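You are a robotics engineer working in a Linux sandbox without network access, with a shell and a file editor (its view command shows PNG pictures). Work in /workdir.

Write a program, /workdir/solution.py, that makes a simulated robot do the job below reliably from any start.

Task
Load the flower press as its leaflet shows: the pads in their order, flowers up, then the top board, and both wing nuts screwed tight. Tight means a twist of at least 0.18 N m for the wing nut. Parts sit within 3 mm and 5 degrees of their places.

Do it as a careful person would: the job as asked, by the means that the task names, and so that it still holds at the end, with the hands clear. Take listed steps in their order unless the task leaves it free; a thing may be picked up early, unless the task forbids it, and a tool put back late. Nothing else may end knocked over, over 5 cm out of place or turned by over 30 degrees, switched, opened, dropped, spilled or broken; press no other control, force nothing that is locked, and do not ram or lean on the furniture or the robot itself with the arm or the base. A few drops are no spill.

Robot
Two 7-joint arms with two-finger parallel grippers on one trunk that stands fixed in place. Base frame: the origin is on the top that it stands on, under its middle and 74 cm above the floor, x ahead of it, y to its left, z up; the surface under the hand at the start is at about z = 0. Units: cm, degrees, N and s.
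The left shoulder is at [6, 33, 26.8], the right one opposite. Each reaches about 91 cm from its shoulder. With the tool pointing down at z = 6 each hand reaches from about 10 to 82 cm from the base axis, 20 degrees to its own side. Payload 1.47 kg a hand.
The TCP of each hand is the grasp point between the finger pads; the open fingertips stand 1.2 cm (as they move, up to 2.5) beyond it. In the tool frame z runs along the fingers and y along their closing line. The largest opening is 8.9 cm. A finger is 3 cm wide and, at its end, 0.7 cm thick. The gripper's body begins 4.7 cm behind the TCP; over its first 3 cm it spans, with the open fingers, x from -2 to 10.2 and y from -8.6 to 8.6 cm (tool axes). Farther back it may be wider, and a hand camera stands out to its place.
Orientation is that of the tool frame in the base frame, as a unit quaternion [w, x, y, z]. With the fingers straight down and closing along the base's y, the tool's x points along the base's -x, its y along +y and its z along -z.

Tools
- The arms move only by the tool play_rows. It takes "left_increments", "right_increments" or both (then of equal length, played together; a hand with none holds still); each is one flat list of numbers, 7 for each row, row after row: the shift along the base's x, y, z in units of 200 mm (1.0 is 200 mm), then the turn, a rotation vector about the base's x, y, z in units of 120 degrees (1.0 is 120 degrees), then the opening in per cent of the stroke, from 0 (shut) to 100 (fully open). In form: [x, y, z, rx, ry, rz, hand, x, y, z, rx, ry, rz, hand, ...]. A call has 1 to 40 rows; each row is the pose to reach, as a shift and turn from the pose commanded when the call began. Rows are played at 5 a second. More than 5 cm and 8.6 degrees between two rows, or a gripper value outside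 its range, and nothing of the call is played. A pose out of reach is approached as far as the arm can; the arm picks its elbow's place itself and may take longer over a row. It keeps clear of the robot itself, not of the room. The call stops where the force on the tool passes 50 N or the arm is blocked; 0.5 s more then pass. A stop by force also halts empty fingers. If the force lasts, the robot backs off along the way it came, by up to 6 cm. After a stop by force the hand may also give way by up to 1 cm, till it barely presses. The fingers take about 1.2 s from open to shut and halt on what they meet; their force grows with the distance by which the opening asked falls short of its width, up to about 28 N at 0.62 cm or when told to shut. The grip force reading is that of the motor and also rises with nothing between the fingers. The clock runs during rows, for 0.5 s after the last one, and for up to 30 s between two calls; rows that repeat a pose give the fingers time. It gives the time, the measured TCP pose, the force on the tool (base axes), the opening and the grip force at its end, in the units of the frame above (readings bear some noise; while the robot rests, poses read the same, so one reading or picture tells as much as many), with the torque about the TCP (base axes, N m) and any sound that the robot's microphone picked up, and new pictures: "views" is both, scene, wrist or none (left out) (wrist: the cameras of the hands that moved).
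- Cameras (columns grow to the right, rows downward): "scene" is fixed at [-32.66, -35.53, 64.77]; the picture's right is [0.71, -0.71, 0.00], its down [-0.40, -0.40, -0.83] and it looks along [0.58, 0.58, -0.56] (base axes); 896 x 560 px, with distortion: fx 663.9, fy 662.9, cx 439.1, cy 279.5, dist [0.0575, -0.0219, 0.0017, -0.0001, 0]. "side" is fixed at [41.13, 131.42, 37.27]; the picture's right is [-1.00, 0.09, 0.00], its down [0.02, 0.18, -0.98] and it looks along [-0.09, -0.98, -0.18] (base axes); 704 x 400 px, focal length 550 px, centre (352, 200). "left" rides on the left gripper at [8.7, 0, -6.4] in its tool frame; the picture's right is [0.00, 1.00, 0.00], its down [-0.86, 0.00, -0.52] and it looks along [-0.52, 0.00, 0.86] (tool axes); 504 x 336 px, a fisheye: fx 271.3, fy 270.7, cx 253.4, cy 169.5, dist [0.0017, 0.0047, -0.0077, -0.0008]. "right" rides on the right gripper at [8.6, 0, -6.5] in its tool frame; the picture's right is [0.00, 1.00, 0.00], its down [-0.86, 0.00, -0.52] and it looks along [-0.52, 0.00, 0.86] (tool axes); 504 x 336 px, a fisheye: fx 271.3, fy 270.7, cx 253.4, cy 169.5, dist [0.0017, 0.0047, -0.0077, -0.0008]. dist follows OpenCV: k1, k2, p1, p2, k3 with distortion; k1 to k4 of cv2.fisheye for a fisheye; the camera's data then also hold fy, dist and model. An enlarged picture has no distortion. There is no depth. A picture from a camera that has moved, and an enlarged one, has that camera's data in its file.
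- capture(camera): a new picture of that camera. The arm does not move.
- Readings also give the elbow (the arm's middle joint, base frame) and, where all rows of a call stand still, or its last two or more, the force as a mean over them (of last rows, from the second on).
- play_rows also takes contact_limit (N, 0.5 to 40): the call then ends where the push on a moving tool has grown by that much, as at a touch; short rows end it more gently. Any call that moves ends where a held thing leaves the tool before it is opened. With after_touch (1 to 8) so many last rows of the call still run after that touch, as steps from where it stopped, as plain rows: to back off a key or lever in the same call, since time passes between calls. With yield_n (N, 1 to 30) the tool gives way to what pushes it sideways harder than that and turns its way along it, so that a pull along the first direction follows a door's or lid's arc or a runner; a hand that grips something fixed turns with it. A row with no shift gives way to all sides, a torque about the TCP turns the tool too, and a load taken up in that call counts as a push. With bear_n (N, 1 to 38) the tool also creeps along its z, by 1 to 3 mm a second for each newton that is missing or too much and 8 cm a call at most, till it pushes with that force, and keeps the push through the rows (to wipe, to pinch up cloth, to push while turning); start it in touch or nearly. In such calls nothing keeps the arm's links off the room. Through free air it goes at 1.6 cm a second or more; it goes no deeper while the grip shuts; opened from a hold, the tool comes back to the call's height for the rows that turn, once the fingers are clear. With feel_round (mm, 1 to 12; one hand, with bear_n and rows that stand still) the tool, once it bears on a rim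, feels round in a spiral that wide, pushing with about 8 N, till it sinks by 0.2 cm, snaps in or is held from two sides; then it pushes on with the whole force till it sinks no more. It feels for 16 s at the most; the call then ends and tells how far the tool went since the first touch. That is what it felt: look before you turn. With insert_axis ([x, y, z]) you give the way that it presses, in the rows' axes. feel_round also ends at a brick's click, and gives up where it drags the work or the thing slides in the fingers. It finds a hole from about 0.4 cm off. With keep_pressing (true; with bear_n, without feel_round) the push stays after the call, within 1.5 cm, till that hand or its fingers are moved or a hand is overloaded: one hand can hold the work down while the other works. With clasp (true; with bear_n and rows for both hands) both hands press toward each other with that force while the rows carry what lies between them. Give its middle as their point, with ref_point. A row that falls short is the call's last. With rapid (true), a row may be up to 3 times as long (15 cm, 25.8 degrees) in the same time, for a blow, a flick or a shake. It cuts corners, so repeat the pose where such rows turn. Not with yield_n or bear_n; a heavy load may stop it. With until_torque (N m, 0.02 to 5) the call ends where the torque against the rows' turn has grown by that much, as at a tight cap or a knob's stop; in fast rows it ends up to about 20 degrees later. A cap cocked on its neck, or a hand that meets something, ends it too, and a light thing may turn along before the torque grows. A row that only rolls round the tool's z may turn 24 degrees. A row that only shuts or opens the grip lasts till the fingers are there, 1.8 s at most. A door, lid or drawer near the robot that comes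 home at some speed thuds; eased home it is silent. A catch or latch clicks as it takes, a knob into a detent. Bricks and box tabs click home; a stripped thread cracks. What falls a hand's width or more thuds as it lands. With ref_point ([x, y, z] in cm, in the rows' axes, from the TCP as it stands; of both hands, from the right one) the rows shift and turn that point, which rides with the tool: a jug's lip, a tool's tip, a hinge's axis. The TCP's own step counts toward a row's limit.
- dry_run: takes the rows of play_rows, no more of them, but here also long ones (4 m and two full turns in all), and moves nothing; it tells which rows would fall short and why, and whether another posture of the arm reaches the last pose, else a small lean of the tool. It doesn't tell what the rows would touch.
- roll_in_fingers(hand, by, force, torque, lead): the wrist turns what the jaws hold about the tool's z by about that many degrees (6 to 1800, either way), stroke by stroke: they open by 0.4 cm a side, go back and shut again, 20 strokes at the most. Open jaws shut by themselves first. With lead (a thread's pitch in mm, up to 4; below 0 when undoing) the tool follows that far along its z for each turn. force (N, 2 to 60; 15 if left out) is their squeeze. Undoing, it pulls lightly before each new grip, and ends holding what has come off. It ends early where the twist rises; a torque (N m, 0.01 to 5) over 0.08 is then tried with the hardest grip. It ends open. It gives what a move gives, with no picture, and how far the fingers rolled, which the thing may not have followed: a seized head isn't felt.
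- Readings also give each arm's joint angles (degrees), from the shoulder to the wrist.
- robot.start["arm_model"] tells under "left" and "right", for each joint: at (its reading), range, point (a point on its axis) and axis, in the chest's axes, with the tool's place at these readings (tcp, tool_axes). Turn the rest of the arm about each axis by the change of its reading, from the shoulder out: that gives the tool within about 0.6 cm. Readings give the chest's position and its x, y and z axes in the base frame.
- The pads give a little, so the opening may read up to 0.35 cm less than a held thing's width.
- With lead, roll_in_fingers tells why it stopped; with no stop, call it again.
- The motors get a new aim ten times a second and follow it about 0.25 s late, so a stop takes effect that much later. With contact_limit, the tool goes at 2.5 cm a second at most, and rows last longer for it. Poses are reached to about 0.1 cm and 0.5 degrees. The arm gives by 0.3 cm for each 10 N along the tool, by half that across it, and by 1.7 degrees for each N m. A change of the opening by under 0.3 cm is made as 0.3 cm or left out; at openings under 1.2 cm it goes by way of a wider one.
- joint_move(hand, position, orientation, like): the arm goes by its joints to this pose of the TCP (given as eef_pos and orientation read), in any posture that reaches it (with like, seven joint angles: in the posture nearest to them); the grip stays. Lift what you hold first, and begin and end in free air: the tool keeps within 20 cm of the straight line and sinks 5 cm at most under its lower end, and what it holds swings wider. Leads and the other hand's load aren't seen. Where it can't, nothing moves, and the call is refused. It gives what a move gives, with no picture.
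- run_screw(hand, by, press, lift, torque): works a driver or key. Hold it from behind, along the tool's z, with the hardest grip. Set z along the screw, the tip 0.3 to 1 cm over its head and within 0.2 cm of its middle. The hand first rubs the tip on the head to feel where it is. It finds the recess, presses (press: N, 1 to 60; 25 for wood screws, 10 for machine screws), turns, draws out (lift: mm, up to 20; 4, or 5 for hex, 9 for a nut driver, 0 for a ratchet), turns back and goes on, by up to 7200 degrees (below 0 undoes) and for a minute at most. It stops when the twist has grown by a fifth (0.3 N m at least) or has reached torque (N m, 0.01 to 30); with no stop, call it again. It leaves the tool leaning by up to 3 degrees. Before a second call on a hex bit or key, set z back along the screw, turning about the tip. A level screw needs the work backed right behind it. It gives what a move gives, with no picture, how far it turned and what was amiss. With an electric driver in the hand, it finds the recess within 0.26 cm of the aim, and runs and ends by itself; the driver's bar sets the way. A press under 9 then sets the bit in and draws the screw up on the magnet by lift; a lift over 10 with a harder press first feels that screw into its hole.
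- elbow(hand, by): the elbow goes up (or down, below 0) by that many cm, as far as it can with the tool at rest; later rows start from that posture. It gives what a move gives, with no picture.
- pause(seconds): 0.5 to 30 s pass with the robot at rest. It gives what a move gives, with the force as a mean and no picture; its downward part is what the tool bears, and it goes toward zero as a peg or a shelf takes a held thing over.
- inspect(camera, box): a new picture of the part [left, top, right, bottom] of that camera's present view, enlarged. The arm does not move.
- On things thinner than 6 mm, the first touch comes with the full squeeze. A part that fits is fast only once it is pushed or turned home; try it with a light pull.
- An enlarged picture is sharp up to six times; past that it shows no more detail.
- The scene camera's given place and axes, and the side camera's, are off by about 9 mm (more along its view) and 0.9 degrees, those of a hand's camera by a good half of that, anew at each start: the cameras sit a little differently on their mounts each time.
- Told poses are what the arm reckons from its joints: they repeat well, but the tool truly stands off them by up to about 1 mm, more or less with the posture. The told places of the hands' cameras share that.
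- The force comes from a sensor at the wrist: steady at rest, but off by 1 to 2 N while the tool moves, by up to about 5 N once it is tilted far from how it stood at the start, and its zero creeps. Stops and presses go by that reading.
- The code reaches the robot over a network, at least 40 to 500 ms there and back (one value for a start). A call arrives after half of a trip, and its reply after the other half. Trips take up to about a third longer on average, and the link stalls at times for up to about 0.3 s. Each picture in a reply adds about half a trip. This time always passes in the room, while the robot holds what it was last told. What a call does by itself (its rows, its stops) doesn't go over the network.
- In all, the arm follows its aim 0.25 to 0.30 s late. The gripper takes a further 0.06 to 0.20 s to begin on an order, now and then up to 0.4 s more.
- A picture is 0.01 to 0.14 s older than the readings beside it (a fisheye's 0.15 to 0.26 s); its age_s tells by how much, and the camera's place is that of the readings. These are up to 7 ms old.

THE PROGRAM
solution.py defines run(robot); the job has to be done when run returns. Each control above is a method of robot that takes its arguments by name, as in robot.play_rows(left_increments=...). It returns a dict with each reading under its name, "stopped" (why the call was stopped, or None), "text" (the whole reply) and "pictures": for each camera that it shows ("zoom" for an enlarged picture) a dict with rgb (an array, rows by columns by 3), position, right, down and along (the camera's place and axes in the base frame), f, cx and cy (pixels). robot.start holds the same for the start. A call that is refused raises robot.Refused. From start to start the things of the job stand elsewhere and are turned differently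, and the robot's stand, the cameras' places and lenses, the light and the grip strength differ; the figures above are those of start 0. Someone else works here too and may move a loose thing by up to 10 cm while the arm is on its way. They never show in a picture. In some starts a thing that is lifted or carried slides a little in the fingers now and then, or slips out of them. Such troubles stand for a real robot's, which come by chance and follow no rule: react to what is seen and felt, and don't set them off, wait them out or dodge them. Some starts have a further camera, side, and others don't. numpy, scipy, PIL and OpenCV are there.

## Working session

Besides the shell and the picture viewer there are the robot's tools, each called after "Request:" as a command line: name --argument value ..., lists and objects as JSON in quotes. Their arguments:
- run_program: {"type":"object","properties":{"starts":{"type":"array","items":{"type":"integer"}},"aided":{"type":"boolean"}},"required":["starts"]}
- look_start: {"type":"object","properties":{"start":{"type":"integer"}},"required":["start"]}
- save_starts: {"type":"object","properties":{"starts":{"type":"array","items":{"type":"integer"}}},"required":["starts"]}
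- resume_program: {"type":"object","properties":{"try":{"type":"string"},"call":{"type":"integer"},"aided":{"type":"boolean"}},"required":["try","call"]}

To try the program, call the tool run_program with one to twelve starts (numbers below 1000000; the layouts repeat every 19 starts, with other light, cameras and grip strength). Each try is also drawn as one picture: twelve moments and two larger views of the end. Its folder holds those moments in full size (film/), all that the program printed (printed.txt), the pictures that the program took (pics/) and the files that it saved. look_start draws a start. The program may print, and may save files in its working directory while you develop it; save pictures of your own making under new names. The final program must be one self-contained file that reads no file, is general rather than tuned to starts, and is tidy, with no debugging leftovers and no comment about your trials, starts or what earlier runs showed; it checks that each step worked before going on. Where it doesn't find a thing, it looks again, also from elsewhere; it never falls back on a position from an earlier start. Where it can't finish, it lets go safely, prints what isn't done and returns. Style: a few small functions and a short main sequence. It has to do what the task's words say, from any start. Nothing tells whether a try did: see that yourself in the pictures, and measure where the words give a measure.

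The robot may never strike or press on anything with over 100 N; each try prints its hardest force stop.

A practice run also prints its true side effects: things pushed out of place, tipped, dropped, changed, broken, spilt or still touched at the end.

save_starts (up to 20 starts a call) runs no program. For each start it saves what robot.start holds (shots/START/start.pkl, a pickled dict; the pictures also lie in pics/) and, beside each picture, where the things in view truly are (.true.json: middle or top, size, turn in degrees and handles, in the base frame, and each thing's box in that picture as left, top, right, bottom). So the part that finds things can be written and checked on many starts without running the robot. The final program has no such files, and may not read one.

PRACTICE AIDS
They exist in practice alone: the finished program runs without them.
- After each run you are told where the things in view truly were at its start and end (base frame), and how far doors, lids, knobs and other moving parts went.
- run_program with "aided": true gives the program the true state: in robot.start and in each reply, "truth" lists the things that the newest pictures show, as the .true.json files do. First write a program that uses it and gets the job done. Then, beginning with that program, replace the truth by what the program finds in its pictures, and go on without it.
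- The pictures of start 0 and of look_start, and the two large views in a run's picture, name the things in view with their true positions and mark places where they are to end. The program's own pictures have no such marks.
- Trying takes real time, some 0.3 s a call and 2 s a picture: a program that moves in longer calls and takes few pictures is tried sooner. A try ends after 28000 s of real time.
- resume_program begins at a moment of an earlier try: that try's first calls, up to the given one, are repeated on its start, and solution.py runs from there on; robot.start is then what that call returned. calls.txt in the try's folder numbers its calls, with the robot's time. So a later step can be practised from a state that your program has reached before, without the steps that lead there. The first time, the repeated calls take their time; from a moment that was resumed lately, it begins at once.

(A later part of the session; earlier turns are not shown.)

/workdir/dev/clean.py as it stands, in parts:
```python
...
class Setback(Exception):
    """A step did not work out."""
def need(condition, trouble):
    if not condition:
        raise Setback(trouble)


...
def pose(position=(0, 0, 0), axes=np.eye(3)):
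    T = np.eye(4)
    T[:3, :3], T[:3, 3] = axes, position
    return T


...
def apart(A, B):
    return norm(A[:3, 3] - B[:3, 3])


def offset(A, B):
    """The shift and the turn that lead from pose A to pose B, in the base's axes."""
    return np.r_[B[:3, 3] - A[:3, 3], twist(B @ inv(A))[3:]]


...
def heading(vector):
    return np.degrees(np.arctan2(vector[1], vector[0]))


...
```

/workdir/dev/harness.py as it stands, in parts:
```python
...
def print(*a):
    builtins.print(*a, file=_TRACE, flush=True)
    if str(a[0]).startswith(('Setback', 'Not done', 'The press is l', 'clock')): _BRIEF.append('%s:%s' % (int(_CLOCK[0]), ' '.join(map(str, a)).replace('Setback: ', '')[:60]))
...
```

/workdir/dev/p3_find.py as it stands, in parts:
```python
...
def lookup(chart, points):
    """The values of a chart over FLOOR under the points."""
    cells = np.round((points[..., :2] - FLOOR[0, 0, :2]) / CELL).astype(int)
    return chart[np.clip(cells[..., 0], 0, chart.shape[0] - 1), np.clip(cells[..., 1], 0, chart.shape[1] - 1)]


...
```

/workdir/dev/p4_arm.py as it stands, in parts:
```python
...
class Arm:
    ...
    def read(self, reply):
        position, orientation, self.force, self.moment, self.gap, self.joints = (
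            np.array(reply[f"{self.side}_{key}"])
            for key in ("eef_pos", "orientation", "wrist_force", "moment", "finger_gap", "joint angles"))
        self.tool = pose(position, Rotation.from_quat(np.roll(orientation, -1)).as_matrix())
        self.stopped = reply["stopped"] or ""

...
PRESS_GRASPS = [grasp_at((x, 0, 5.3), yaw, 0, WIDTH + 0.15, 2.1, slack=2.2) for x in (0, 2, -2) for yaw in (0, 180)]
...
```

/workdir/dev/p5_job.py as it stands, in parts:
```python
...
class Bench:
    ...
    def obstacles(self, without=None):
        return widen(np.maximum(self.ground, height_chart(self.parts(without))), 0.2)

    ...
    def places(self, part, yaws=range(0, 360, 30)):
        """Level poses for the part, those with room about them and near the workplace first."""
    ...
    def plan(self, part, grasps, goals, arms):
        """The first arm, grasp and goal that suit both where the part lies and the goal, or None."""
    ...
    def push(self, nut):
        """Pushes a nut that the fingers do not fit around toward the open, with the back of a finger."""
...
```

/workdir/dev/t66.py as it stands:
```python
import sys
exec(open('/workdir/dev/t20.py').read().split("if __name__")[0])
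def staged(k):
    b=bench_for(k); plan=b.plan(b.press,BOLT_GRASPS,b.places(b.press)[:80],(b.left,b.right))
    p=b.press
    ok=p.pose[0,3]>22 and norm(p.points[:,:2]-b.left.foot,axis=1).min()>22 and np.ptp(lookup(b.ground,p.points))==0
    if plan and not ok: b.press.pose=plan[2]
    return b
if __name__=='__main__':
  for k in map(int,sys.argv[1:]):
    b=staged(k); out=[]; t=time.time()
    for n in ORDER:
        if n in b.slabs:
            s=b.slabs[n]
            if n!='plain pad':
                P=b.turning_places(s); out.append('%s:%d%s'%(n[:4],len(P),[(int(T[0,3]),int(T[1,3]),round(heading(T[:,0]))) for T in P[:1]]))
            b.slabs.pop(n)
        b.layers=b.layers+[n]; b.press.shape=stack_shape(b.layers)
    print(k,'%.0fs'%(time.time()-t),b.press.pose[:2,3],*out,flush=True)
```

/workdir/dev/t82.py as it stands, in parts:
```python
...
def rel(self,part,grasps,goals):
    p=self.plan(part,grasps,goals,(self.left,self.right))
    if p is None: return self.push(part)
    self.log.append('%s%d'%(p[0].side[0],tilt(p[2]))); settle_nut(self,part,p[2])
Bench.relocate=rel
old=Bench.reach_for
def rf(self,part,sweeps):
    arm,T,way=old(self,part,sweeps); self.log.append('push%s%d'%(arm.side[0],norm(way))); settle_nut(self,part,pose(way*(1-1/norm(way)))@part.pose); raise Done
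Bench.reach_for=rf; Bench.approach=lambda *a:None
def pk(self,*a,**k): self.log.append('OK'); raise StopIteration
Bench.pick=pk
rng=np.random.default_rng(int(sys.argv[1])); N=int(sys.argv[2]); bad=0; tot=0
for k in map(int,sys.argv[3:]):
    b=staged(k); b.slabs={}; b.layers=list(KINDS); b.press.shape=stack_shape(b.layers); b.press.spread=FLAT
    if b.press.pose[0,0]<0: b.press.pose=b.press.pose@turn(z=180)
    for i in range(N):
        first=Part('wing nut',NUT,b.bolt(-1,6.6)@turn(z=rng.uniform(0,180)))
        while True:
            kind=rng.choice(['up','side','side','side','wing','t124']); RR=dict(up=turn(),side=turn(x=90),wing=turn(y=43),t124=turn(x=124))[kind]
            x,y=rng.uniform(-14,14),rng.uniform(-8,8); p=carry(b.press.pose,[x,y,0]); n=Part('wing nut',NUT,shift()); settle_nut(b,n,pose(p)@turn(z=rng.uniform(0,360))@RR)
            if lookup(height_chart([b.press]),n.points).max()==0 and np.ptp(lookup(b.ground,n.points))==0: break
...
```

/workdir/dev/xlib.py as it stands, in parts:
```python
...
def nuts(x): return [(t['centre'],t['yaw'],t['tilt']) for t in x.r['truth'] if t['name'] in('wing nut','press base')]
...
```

```bash
cd /workdir/dev; python3 - <<'E'
s=open('t82.py').read()
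s=s.replace("    if p is None: return self.push(part)\n","""    if p is None:
        for m in MODE:
            try: return self.push(part) if m=='p' else slide(self,part)
            except Setback: pass
        raise Setback('x')
""")
s=s.replace("Bench.relocate=rel","""Bench.relocate=rel
import os; MODE=os.environ['MODE']
def slide(self,nut):
    press,heights=self.press,self.obstacles(self.press); first=self.nuts[0]; self.nuts=[nut]; heights=self.obstacles(press)
    try:
        goals=[]
        for T in self.places(press,[heading(press.pose[:,0])]):
            way=offset(press.pose,T)[:3]; path=press.points+np.linspace(.1,1,10)[:,None,None]*way
            if abs(way[2])<.3 and norm(way)>3 and (lookup(heights,path)<path[...,2]+.3).all(): goals.append(T)
        p=self.plan(press,PRESS_GRASPS,goals[:20],(self.left,self.right)); need(p,'x')
        self.log.append('slide%d'%apart(press.pose,p[2])); first.pose=p[2]@inv(press.pose)@first.pose; press.pose=p[2]
    finally: self.nuts=[first,nut]
""")
s=s.replace("    for i in range(N):\n","    home=b.press.pose\n    for i in range(N):\n        b.press.pose=home\n")
s=s.replace("x,y=rng.uniform(-14,14),rng.uniform(-8,8)","x,y=rng.uniform(-14,11),rng.uniform(-8,8)")
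open('t83.py','w').write(s)
E
for M in s sp; do (MODE=$M timeout 1100 python3 t83.py 1 7 $(seq 0 18) > o_$M.txt 2>&1 &) ; done; sleep 570; tail -n 1 o_s.txt o_sp.txt
```

```text
==> o_s.txt <==
18 of 133

==> o_sp.txt <==
15 of 133
```

```bash
cd /workdir/dev; for M in p ps; do (MODE=$M timeout 1100 python3 t83.py 1 7 $(seq 0 18) > o_$M.txt 2>&1 &) ; done; grep "<<" o_s.txt | cut -c1-130; echo; grep "<<" o_sp.txt | cut -c1-130; sleep 480;  tail -n 1 o_p.txt o_ps.txt; grep "<<" o_ps.txt | cut -c1-130
```

```text
2 [ 30. -10.] y0 t124 10.9 -4.1 slide14 slide4 slide4 slide4 slide4 slide4 12s <<<<<< [ 43.6 -28.1   0.9]
2 [ 32. -24.] y0 side -7.6 4.2 NOHAND 1s <<<<<< [ 23.7 -19.5   0.9]
2 [ 32. -24.] y0 side 0.7 5.4 NOHAND 2s <<<<<< [ 31.9 -18.4   0.9]
3 [ 28. -24.] y-30 side -4.1 7.1 slide4 slide4 slide4 slide6 slide5 l23 9s <<<<<< [30.1  4.   1.6]
5 [34. -9.] y0 side -13.1 -1.1 slide12 slide4 slide4 slide4 slide4 slide4 8s <<<<<< [ 20.1 -21.8   0.9]
5 [34. -9.] y0 side -12.5 -6.5 slide12 slide4 slide4 slide4 slide4 slide4 9s <<<<<< [ 21.4 -28.3   0.9]
6 [34. -5.] y0 side -12.4 -7.2 slide9 slide4 slide4 slide4 slide4 slide4 9s <<<<<< [ 18.4 -21.4   0.9]
7 [ 28. -13.] y-30 t124 -12.8 -6.9 slide10 slide4 slide6 slide6 slide4 slide4 12s <<<<<< [ 17.8 -23.2   0.9]
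7 [ 24. -17.] y-30 t124 6.3 7.7 slide10 slide3 slide3 slide3 slide3 slide3 12s <<<<<< [ 41.9 -19.7   0.9]
8 [32.  1.] y0 side -13.0 -6.5 slide15 slide3 slide3 slide4 slide4 slide3 9s <<<<<< [ 17.8 -17.7   0.9]
10 [ 34. -11.] y0 t124 -3.5 -7.6 l90 slide5 slide4 slide4 slide4 slide4 10s <<<<<< [30.1  1.   0.9]
10 [ 32. -12.] y0 side -6.0 3.1 slide6 slide4 l89 slide9 slide4 slide4 9s <<<<<< [30.1  1.   0.9]
11 [ 34. -13.] y30 wing 10.8 -7.3 slide11 slide4 slide4 slide4 slide4 slide4 13s <<<<<< [ 47.3 -25.4   1.2]
11 [ 34. -24.] y30 t124 0.4 4.6 NOHAND 2s <<<<<< [ 32.  -19.1   0.9]
11 [ 34. -24.] y30 side -3.1 5.9 NOHAND 1s <<<<<< [ 28.9 -19.8   0.9]
11 [ 34. -24.] y30 side -8.2 3.6 NOHAND 2s <<<<<< [ 25.2 -24.2   0.9]
14 [34. -9.] y0 t124 4.0 -7.4 l90 slide5 slide4 slide4 slide4 slide4 9s <<<<<< [31.3  3.   0.9]
14 [30. -9.] y0 t124 -6.0 3.8 slide7 l90 slide12 slide3 slide5 slide4 9s <<<<<< [31.3  3.   0.9]

2 [ 30. -10.] y0 t124 10.9 -4.1 slide14 slide4 slide4 slide4 slide4 slide4 12s <<<<<< [ 43.6 -28.1   0.9]
2 [ 32. -24.] y0 side 0.7 5.4 NOHAND 2s <<<<<< [ 31.9 -18.4   0.9]
3 [ 28. -24.] y-30 side -4.1 7.1 slide4 slide4 slide4 slide6 slide5 l23 8s <<<<<< [30.1  4.   1.6]
5 [34. -9.] y0 side -13.1 -1.1 slide12 slide4 slide4 slide4 slide4 slide4 8s <<<<<< [ 20.1 -21.8   0.9]
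5 [34. -9.] y0 side -12.5 -6.5 slide12 slide4 slide4 slide4 slide4 slide4 9s <<<<<< [ 21.4 -28.3   0.9]
6 [34. -5.] y0 side -12.4 -7.2 slide9 slide4 slide4 slide4 slide4 slide4 8s <<<<<< [ 18.4 -21.4   0.9]
7 [ 28. -13.] y-30 t124 -12.8 -6.9 slide10 slide4 slide6 slide6 slide4 slide4 12s <<<<<< [ 17.8 -23.2   0.9]
7 [ 24. -17.] y-30 t124 6.3 7.7 slide10 slide3 slide3 slide3 slide3 slide3 12s <<<<<< [ 41.9 -19.7   0.9]
8 [32.  1.] y0 side -13.0 -6.5 slide15 slide3 slide3 slide4 slide4 slide3 9s <<<<<< [ 17.8 -17.7   0.9]
10 [ 34. -11.] y0 t124 -3.5 -7.6 l90 slide5 slide4 slide4 slide4 slide4 10s <<<<<< [30.1  1.   0.9]
10 [ 32. -12.] y0 side -6.0 3.1 slide6 slide4 l89 slide9 slide4 slide4 9s <<<<<< [30.1  1.   0.9]
11 [ 34. -13.] y30 wing 10.8 -7.3 slide11 slide4 slide4 slide4 slide4 slide4 12s <<<<<< [ 47.3 -25.4   1.2]
11 [ 34. -24.] y30 t124 0.4 4.6 NOHAND 2s <<<<<< [ 32.  -19.1   0.9]
14 [34. -9.] y0 t124 4.0 -7.4 l90 slide5 slide4 slide4 slide4 slide4 9s <<<<<< [31.3  3.   0.9]
14 [30. -9.] y0 t124 -6.0 3.8 slide7 l90 slide12 slide3 slide5 slide4 9s <<<<<< [31.3  3.   0.9]
==> o_p.txt <==
19 of 133

==> o_ps.txt <==
4 of 133
2 [ 30. -10.] y0 t124 10.9 -4.1 slide14 slide4 slide4 slide4 slide4 slide4 15s <<<<<< [ 43.6 -28.1   0.9]
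2 [ 32. -24.] y0 side 0.7 5.4 NOHAND 2s <<<<<< [ 31.9 -18.4   0.9]
11 [ 34. -13.] y30 wing 10.8 -7.3 slide11 slide4 slide4 slide4 slide4 slide4 15s <<<<<< [ 47.3 -25.4   1.2]
11 [ 34. -24.] y30 t124 0.4 4.6 NOHAND 2s <<<<<< [ 32.  -19.1   0.9]
```

```bash
cd /workdir; grep -h "appraise_press" runs/047*/trace.txt runs/053*/trace.txt | awk '{l=$4; s=$5; n[l]++; v[l]=v[l]" "s} END{for(l in n) print l":"v[l]}' | python3 -c "
import sys,numpy as np
for l in sorted(sys.stdin):
    k,v=l.split(':'); v=np.sort(np.array(v.split(),float)); print(k,len(v),v[:8],np.percentile(v,[10,50,90]))
"; grep -h "find_nut \[" runs/047*/trace.txt runs/053*/trace.txt | grep -c None; grep -h "find_nut \[" runs/047*/trace.txt runs/053*/trace.txt | wc -l; awk '{printf "%s:%d:%s ", $1,$2,substr($4,1,2)} NR%20==0{print ""}' runs/054_start117/calls.txt | sed -n 20,46p
```

```text
1 49 [0.26 0.36 0.36 0.4  0.4  0.49 0.72 0.74] [0.472 0.81  0.89 ]
2 20 [0.76 0.78 0.8  0.85 0.86 0.86 0.86 0.88] [0.798 0.9   0.95 ]
3 19 [0.75 0.83 0.84 0.84 0.85 0.85 0.87 0.88] [0.838 0.9   0.932]
4 22 [0.69 0.73 0.74 0.74 0.8  0.83 0.83 0.87] [0.74  0.905 0.939]
5 19 [0.74 0.79 0.82 0.84 0.84 0.84 0.85 0.85] [0.814 0.86  0.902]
6 132 [0.57 0.57 0.59 0.6  0.6  0.61 0.63 0.63] [0.661 0.815 0.91 ]
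12
264
381:650:jo 382:652:pl 383:653:pl 384:654:pl 385:656:jo 386:658:jo 387:660:jo 388:662:jo 389:663:pa 390:664:ca 391:666:jo 392:668:jo 393:669:pa 394:670:ca 395:671:jo 396:672:jo 397:674:pa 398:674:ca 399:677:jo 400:678:pa 
401:678:ca 402:680:jo 403:682:jo 404:683:pa 405:683:ca 406:694:jo 407:696:jo 408:697:pa 409:697:in 410:700:jo 411:701:pa 412:701:in 413:704:jo 414:705:jo 415:706:pa 416:706:in 417:708:pl 418:709:jo 419:710:pa 420:710:in 
421:712:pl 422:714:pl 423:715:pl 424:716:pl 425:717:pl 426:719:jo 427:720:jo 428:722:jo 429:724:jo 430:725:pa 431:725:ca 432:727:jo 433:728:jo 434:730:pa 435:730:ca 436:731:jo 437:733:jo 438:734:pa 439:734:ca 440:737:jo 
441:738:pa 442:738:ca 443:740:jo 444:741:jo 445:743:pa 446:743:ca 447:754:jo 448:756:jo 449:757:pa 450:757:in 451:760:jo 452:761:pa 453:761:in 454:766:jo 455:767:pa 456:767:in 457:768:pl 458:770:jo 459:771:pa 460:771:in 
461:772:pl 462:774:pl 463:777:jo 464:778:pa 465:778:in 466:782:pl 467:784:pl 468:785:pl 469:787:pl 470:790:jo 471:791:pl 472:792:pl 473:793:pl 474:795:jo 475:796:jo 476:798:jo 477:800:jo 478:801:pa 479:801:ca 480:803:jo 
481:805:jo 482:806:pa 483:807:ca 484:809:jo 485:810:pa 486:810:ca 487:815:jo 488:816:pa 489:816:ca 490:818:jo 491:819:pa 492:820:ca 493:836:jo 494:838:jo 495:839:pa 496:839:in 497:842:jo 498:843:pa 499:843:in 500:847:jo 
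501:848:pa 502:848:in 503:850:pl 504:851:jo 505:852:pa 506:852:in 507:854:pl 508:856:jo 509:857:pa 510:857:in 511:860:pl 512:862:jo 513:863:pa 514:863:in 515:867:pl 516:869:pl 517:870:pl 518:871:pl 519:873:jo 520:876:jo 
521:880:pl 522:881:pl 523:884:pl 524:886:jo 525:888:pa 526:888:ca 527:890:jo 528:892:jo 529:893:pa 530:893:ca 531:895:jo 532:897:jo 533:898:pa 534:898:ca 535:901:jo 536:902:pa 537:902:ca 538:905:jo 539:907:jo 540:908:pa 
541:908:ca 542:923:jo 543:925:jo 544:926:pa 545:926:in 546:928:jo 547:929:pa 548:929:in 549:933:jo 550:934:pa 551:934:in 552:936:pl 553:938:jo 554:940:pa 555:940:in 556:942:pl 557:943:jo 558:944:pa 559:944:in 560:947:pl 
561:951:jo 562:952:pa 563:952:in 564:956:pl 565:957:pl 566:959:pl 567:960:pl 568:967:jo 569:968:pa 570:968:in 571:969:pl 572:972:pl 573:973:pl 574:974:pl 575:975:pl 576:976:jo 577:977:pa 578:978:in 579:982:jo 580:984:pl 
581:986:pl 582:987:pl 583:990:pl 584:991:pl 585:994:pl 586:996:pl 587:998:pl 588:999:pl 589:1002:pl 590:1004:pl 591:1006:pl 592:1007:pl 593:1010:pl 594:1012:pl 595:1014:pl 596:1016:pl 597:1019:pl 598:1020:pl 599:1022:pl 600:1024:pl 
601:1028:pl 602:1029:pl 603:1031:pl 604:1033:pl 605:1035:pl 606:1037:pl 607:1039:pl 608:1040:pl 609:1044:pl 610:1045:pl 611:1047:pl 612:1049:pl 613:1051:pl 614:1052:pl 615:1053:pl 616:1054:pl 617:1055:pl 618:1057:jo 619:1058:pa 620:1058:ca 
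621:1060:pl 622:1061:pl 623:1062:pl 624:1064:jo 625:1065:jo 626:1067:jo 627:1069:jo 628:1070:pa 629:1070:ca 630:1072:jo 631:1074:jo 632:1075:pa 633:1076:ca 634:1078:jo 635:1079:jo 636:1081:pa 637:1081:ca 638:1084:jo 639:1086:jo 640:1087:pa 
641:1087:ca 642:1089:jo 643:1090:pa 644:1090:ca 645:1108:jo 646:1109:jo 647:1110:pa 648:1111:in 649:1112:jo 650:1113:pa 651:1113:in 652:1118:jo 653:1119:pa 654:1119:in 655:1121:pl 656:1122:jo 657:1124:pa 658:1124:in 659:1126:pl 660:1127:pl 
661:1129:jo 662:1130:jo 663:1132:jo 664:1134:jo 665:1135:pa 666:1135:ca 667:1136:jo 668:1138:jo 669:1139:pa 670:1139:ca 671:1142:jo 672:1143:jo 673:1144:pa 674:1144:ca 675:1147:jo 676:1150:jo 677:1151:pa 678:1151:ca 679:1153:jo 680:1154:pa 
681:1154:ca 682:1168:jo 683:1170:jo 684:1171:pa 685:1171:in 686:1173:jo 687:1174:pa 688:1174:in 689:1177:jo 690:1179:pa 691:1179:in 692:1181:pl 693:1182:pl 694:1185:jo 695:1186:pa 696:1186:in 697:1190:pl 698:1192:pl 699:1194:pl 700:1195:pl 
701:1197:pl 702:1199:jo 703:1203:pl 704:1204:pl 705:1206:pl 706:1208:jo 707:1210:jo 708:1211:pa 709:1211:ca 710:1213:jo 711:1214:jo 712:1215:pa 713:1216:ca 714:1217:jo 715:1219:jo 716:1220:pa 717:1220:ca 718:1224:jo 719:1225:pa 720:1225:ca 
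721:1228:jo 722:1229:pa 723:1229:ca 724:1243:jo 725:1245:jo 726:1246:pa 727:1246:in 728:1248:jo 729:1249:pa 730:1249:in 731:1252:jo 732:1254:jo 733:1255:pa 734:1255:in 735:1256:pl 736:1257:pl 737:1262:jo 738:1264:pa 739:1264:in 740:1267:pl 
741:1269:pl 742:1271:pl 743:1272:pl 744:1275:jo 745:1276:jo 746:1277:pa 747:1277:in 748:1279:pl 749:1281:pl 750:1283:pl 751:1285:pl 752:1287:pl 753:1288:pl 754:1289:pl 755:1290:jo 756:1291:pa 757:1291:in 758:1296:jo 759:1298:pl 760:1300:pl 
761:1301:pl 762:1303:pl 763:1305:pl 764:1309:pl 765:1310:pl 766:1312:pl 767:1314:pl 768:1317:pl 769:1318:pl 770:1321:pl 771:1322:pl 772:1325:pl 773:1327:pl 774:1329:pl 775:1331:pl 776:1334:pl 777:1335:pl 778:1337:pl 779:1339:pl 780:1342:pl 
781:1343:pl 782:1346:pl 783:1347:pl 784:1351:pl 785:1352:pl 786:1355:pl 787:1356:pl 788:1360:pl 789:1361:pl 790:1363:pl 791:1365:pl 792:1368:pl 793:1369:pl 794:1370:pl 795:1371:pl 796:1372:pl 797:1374:jo 798:1375:pa 799:1375:ca 800:1378:pl 
801:1379:pl 802:1380:pl 803:1382:jo 804:1383:jo 805:1385:jo 806:1387:jo 807:1388:pa 808:1388:ca 809:1390:jo 810:1391:jo 811:1392:pa 812:1392:ca 813:1394:jo 814:1396:jo 815:1397:pa 816:1397:ca 817:1400:jo 818:1401:pa 819:1401:ca 820:1403:jo 
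821:1406:jo 822:1407:pa 823:1407:ca 824:1422:jo 825:1423:jo 826:1424:pa 827:1424:in 828:1426:jo 829:1427:pa 830:1427:in 831:1429:pl 832:1434:jo 833:1435:pa 834:1435:in 835:1437:jo 836:1439:pl 837:1440:pl 838:1443:pl 839:1445:pl 840:1447:pl 
841:1449:pl 842:1452:pl 843:1453:pl 844:1455:pl 845:1457:pl 846:1460:pl 847:1461:pl 848:1463:pl 849:1465:pl 850:1468:pl 851:1469:pl 852:1470:pl 853:1471:pl 854:1472:pl 855:1474:jo 856:1475:pa 857:1475:ca 858:1477:pl 859:1478:pl 860:1479:pl 
861:1481:jo 862:1483:jo 863:1484:jo 864:1486:jo 865:1487:pa 866:1487:ca 867:1490:jo 868:1492:jo 869:1493:jo 870:1494:pa 871:1495:ca 872:1499:jo 873:1500:pa 874:1500:ca 875:1502:jo 876:1504:jo 877:1505:pa 878:1505:ca 879:1517:jo 880:1519:jo 
881:1520:pa 882:1520:in 883:1522:jo 884:1523:pa 885:1523:in 886:1526:pl 887:1532:jo 888:1533:pa 889:1533:in 890:1538:jo 891:1540:pl 892:1541:pl 893:1543:pl 894:1545:pl 895:1547:pl 896:1547:pl 897:1548:pl 898:1549:pl 899:1551:pl 900:1552:pl 
901:1553:jo 902:1554:pa 903:1554:ca 904:1559:pl 905:1562:jo 906:1563:pa 907:1563:ca 908:1567:pl 909:1569:pl 910:1570:pl 911:1571:pl 912:1573:jo 913:1576:pl 914:1577:pl 915:1579:pl 916:1580:jo 917:1583:jo 918:1584:pa 919:1584:ca 920:1586:jo 
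```

```bash
cd /workdir; ls; ls dev | head -150; wc -l dev/p*.py; cat dev/build.sh
```

```text
__pycache__
dev
pics
runs
shots
show_truth.py
solution.py
start0
v
bak19
bak44
bak46
bak48
bak53
bak54
build.sh
clean.py
drop.py
e1.py
e10.py
e11.py
e12.py
e13.py
e14.py
e15.py
e2.py
e3.py
e4.py
e5.py
e6.py
e7.py
e70.py
e71.py
e72.py
e73.py
e8.py
e9.py
ed.py
harness.py
heldnuts.pkl
heldslabs.pkl
lg.py
m.png
m0.pkl
mont.py
nut7.pkl
nutcases.pkl
nutcases2.pkl
o1.txt
o2.txt
o_p.txt
o_ps.txt
o_s.txt
o_sp.txt
off.py
p1_geo.py
p2_see.py
p3_find.py
p4_arm.py
p5_job.py
preset.py
preset.txt
presscases.pkl
recheck.py
t1.py
t10.py
t11.py
t2.py
t20.py
t21.py
t3.py
t30.py
t31.py
t32.py
t33.py
t34.py
t35.py
t36.py
t37.py
t38.py
t39.py
t4.py
t40.py
t41.py
t42.py
t43.py
t44.py
t45.py
t46.py
t47.py
t48.py
t49.py
t5.py
t50.py
t51.py
t52.py
t53.py
t54.py
t55.py
t56.py
t57.py
t6.py
t60.py
t61.py
t62.py
t63.py
t64.py
t65.py
t66.py
t67.py
t68.py
t69.py
t7.py
t70.py
t71.py
t72.py
t73.py
t8.py
t80.py
t81.py
t82.py
t83.py
t9.py
tr.sh
tries2.py
vis.py
xlib.py
  226 dev/p1_geo.py
  143 dev/p2_see.py
  232 dev/p3_find.py
  183 dev/p4_arm.py
  552 dev/p5_job.py
   18 dev/preset.py
 1354 total
#!/bin/bash
cd /workdir; cat dev/p1_geo.py dev/p2_see.py dev/p3_find.py dev/p4_arm.py dev/p5_job.py > dev/clean.py
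if [ "$1" = clean ]; then cp dev/clean.py solution.py; elif [ -n "$1" ]; then cat dev/clean.py dev/harness.py "${@/#/dev/}" > solution.py; else cat dev/clean.py dev/harness.py > solution.py; fi
python3 -m py_compile solution.py && wc -l dev/clean.py
```

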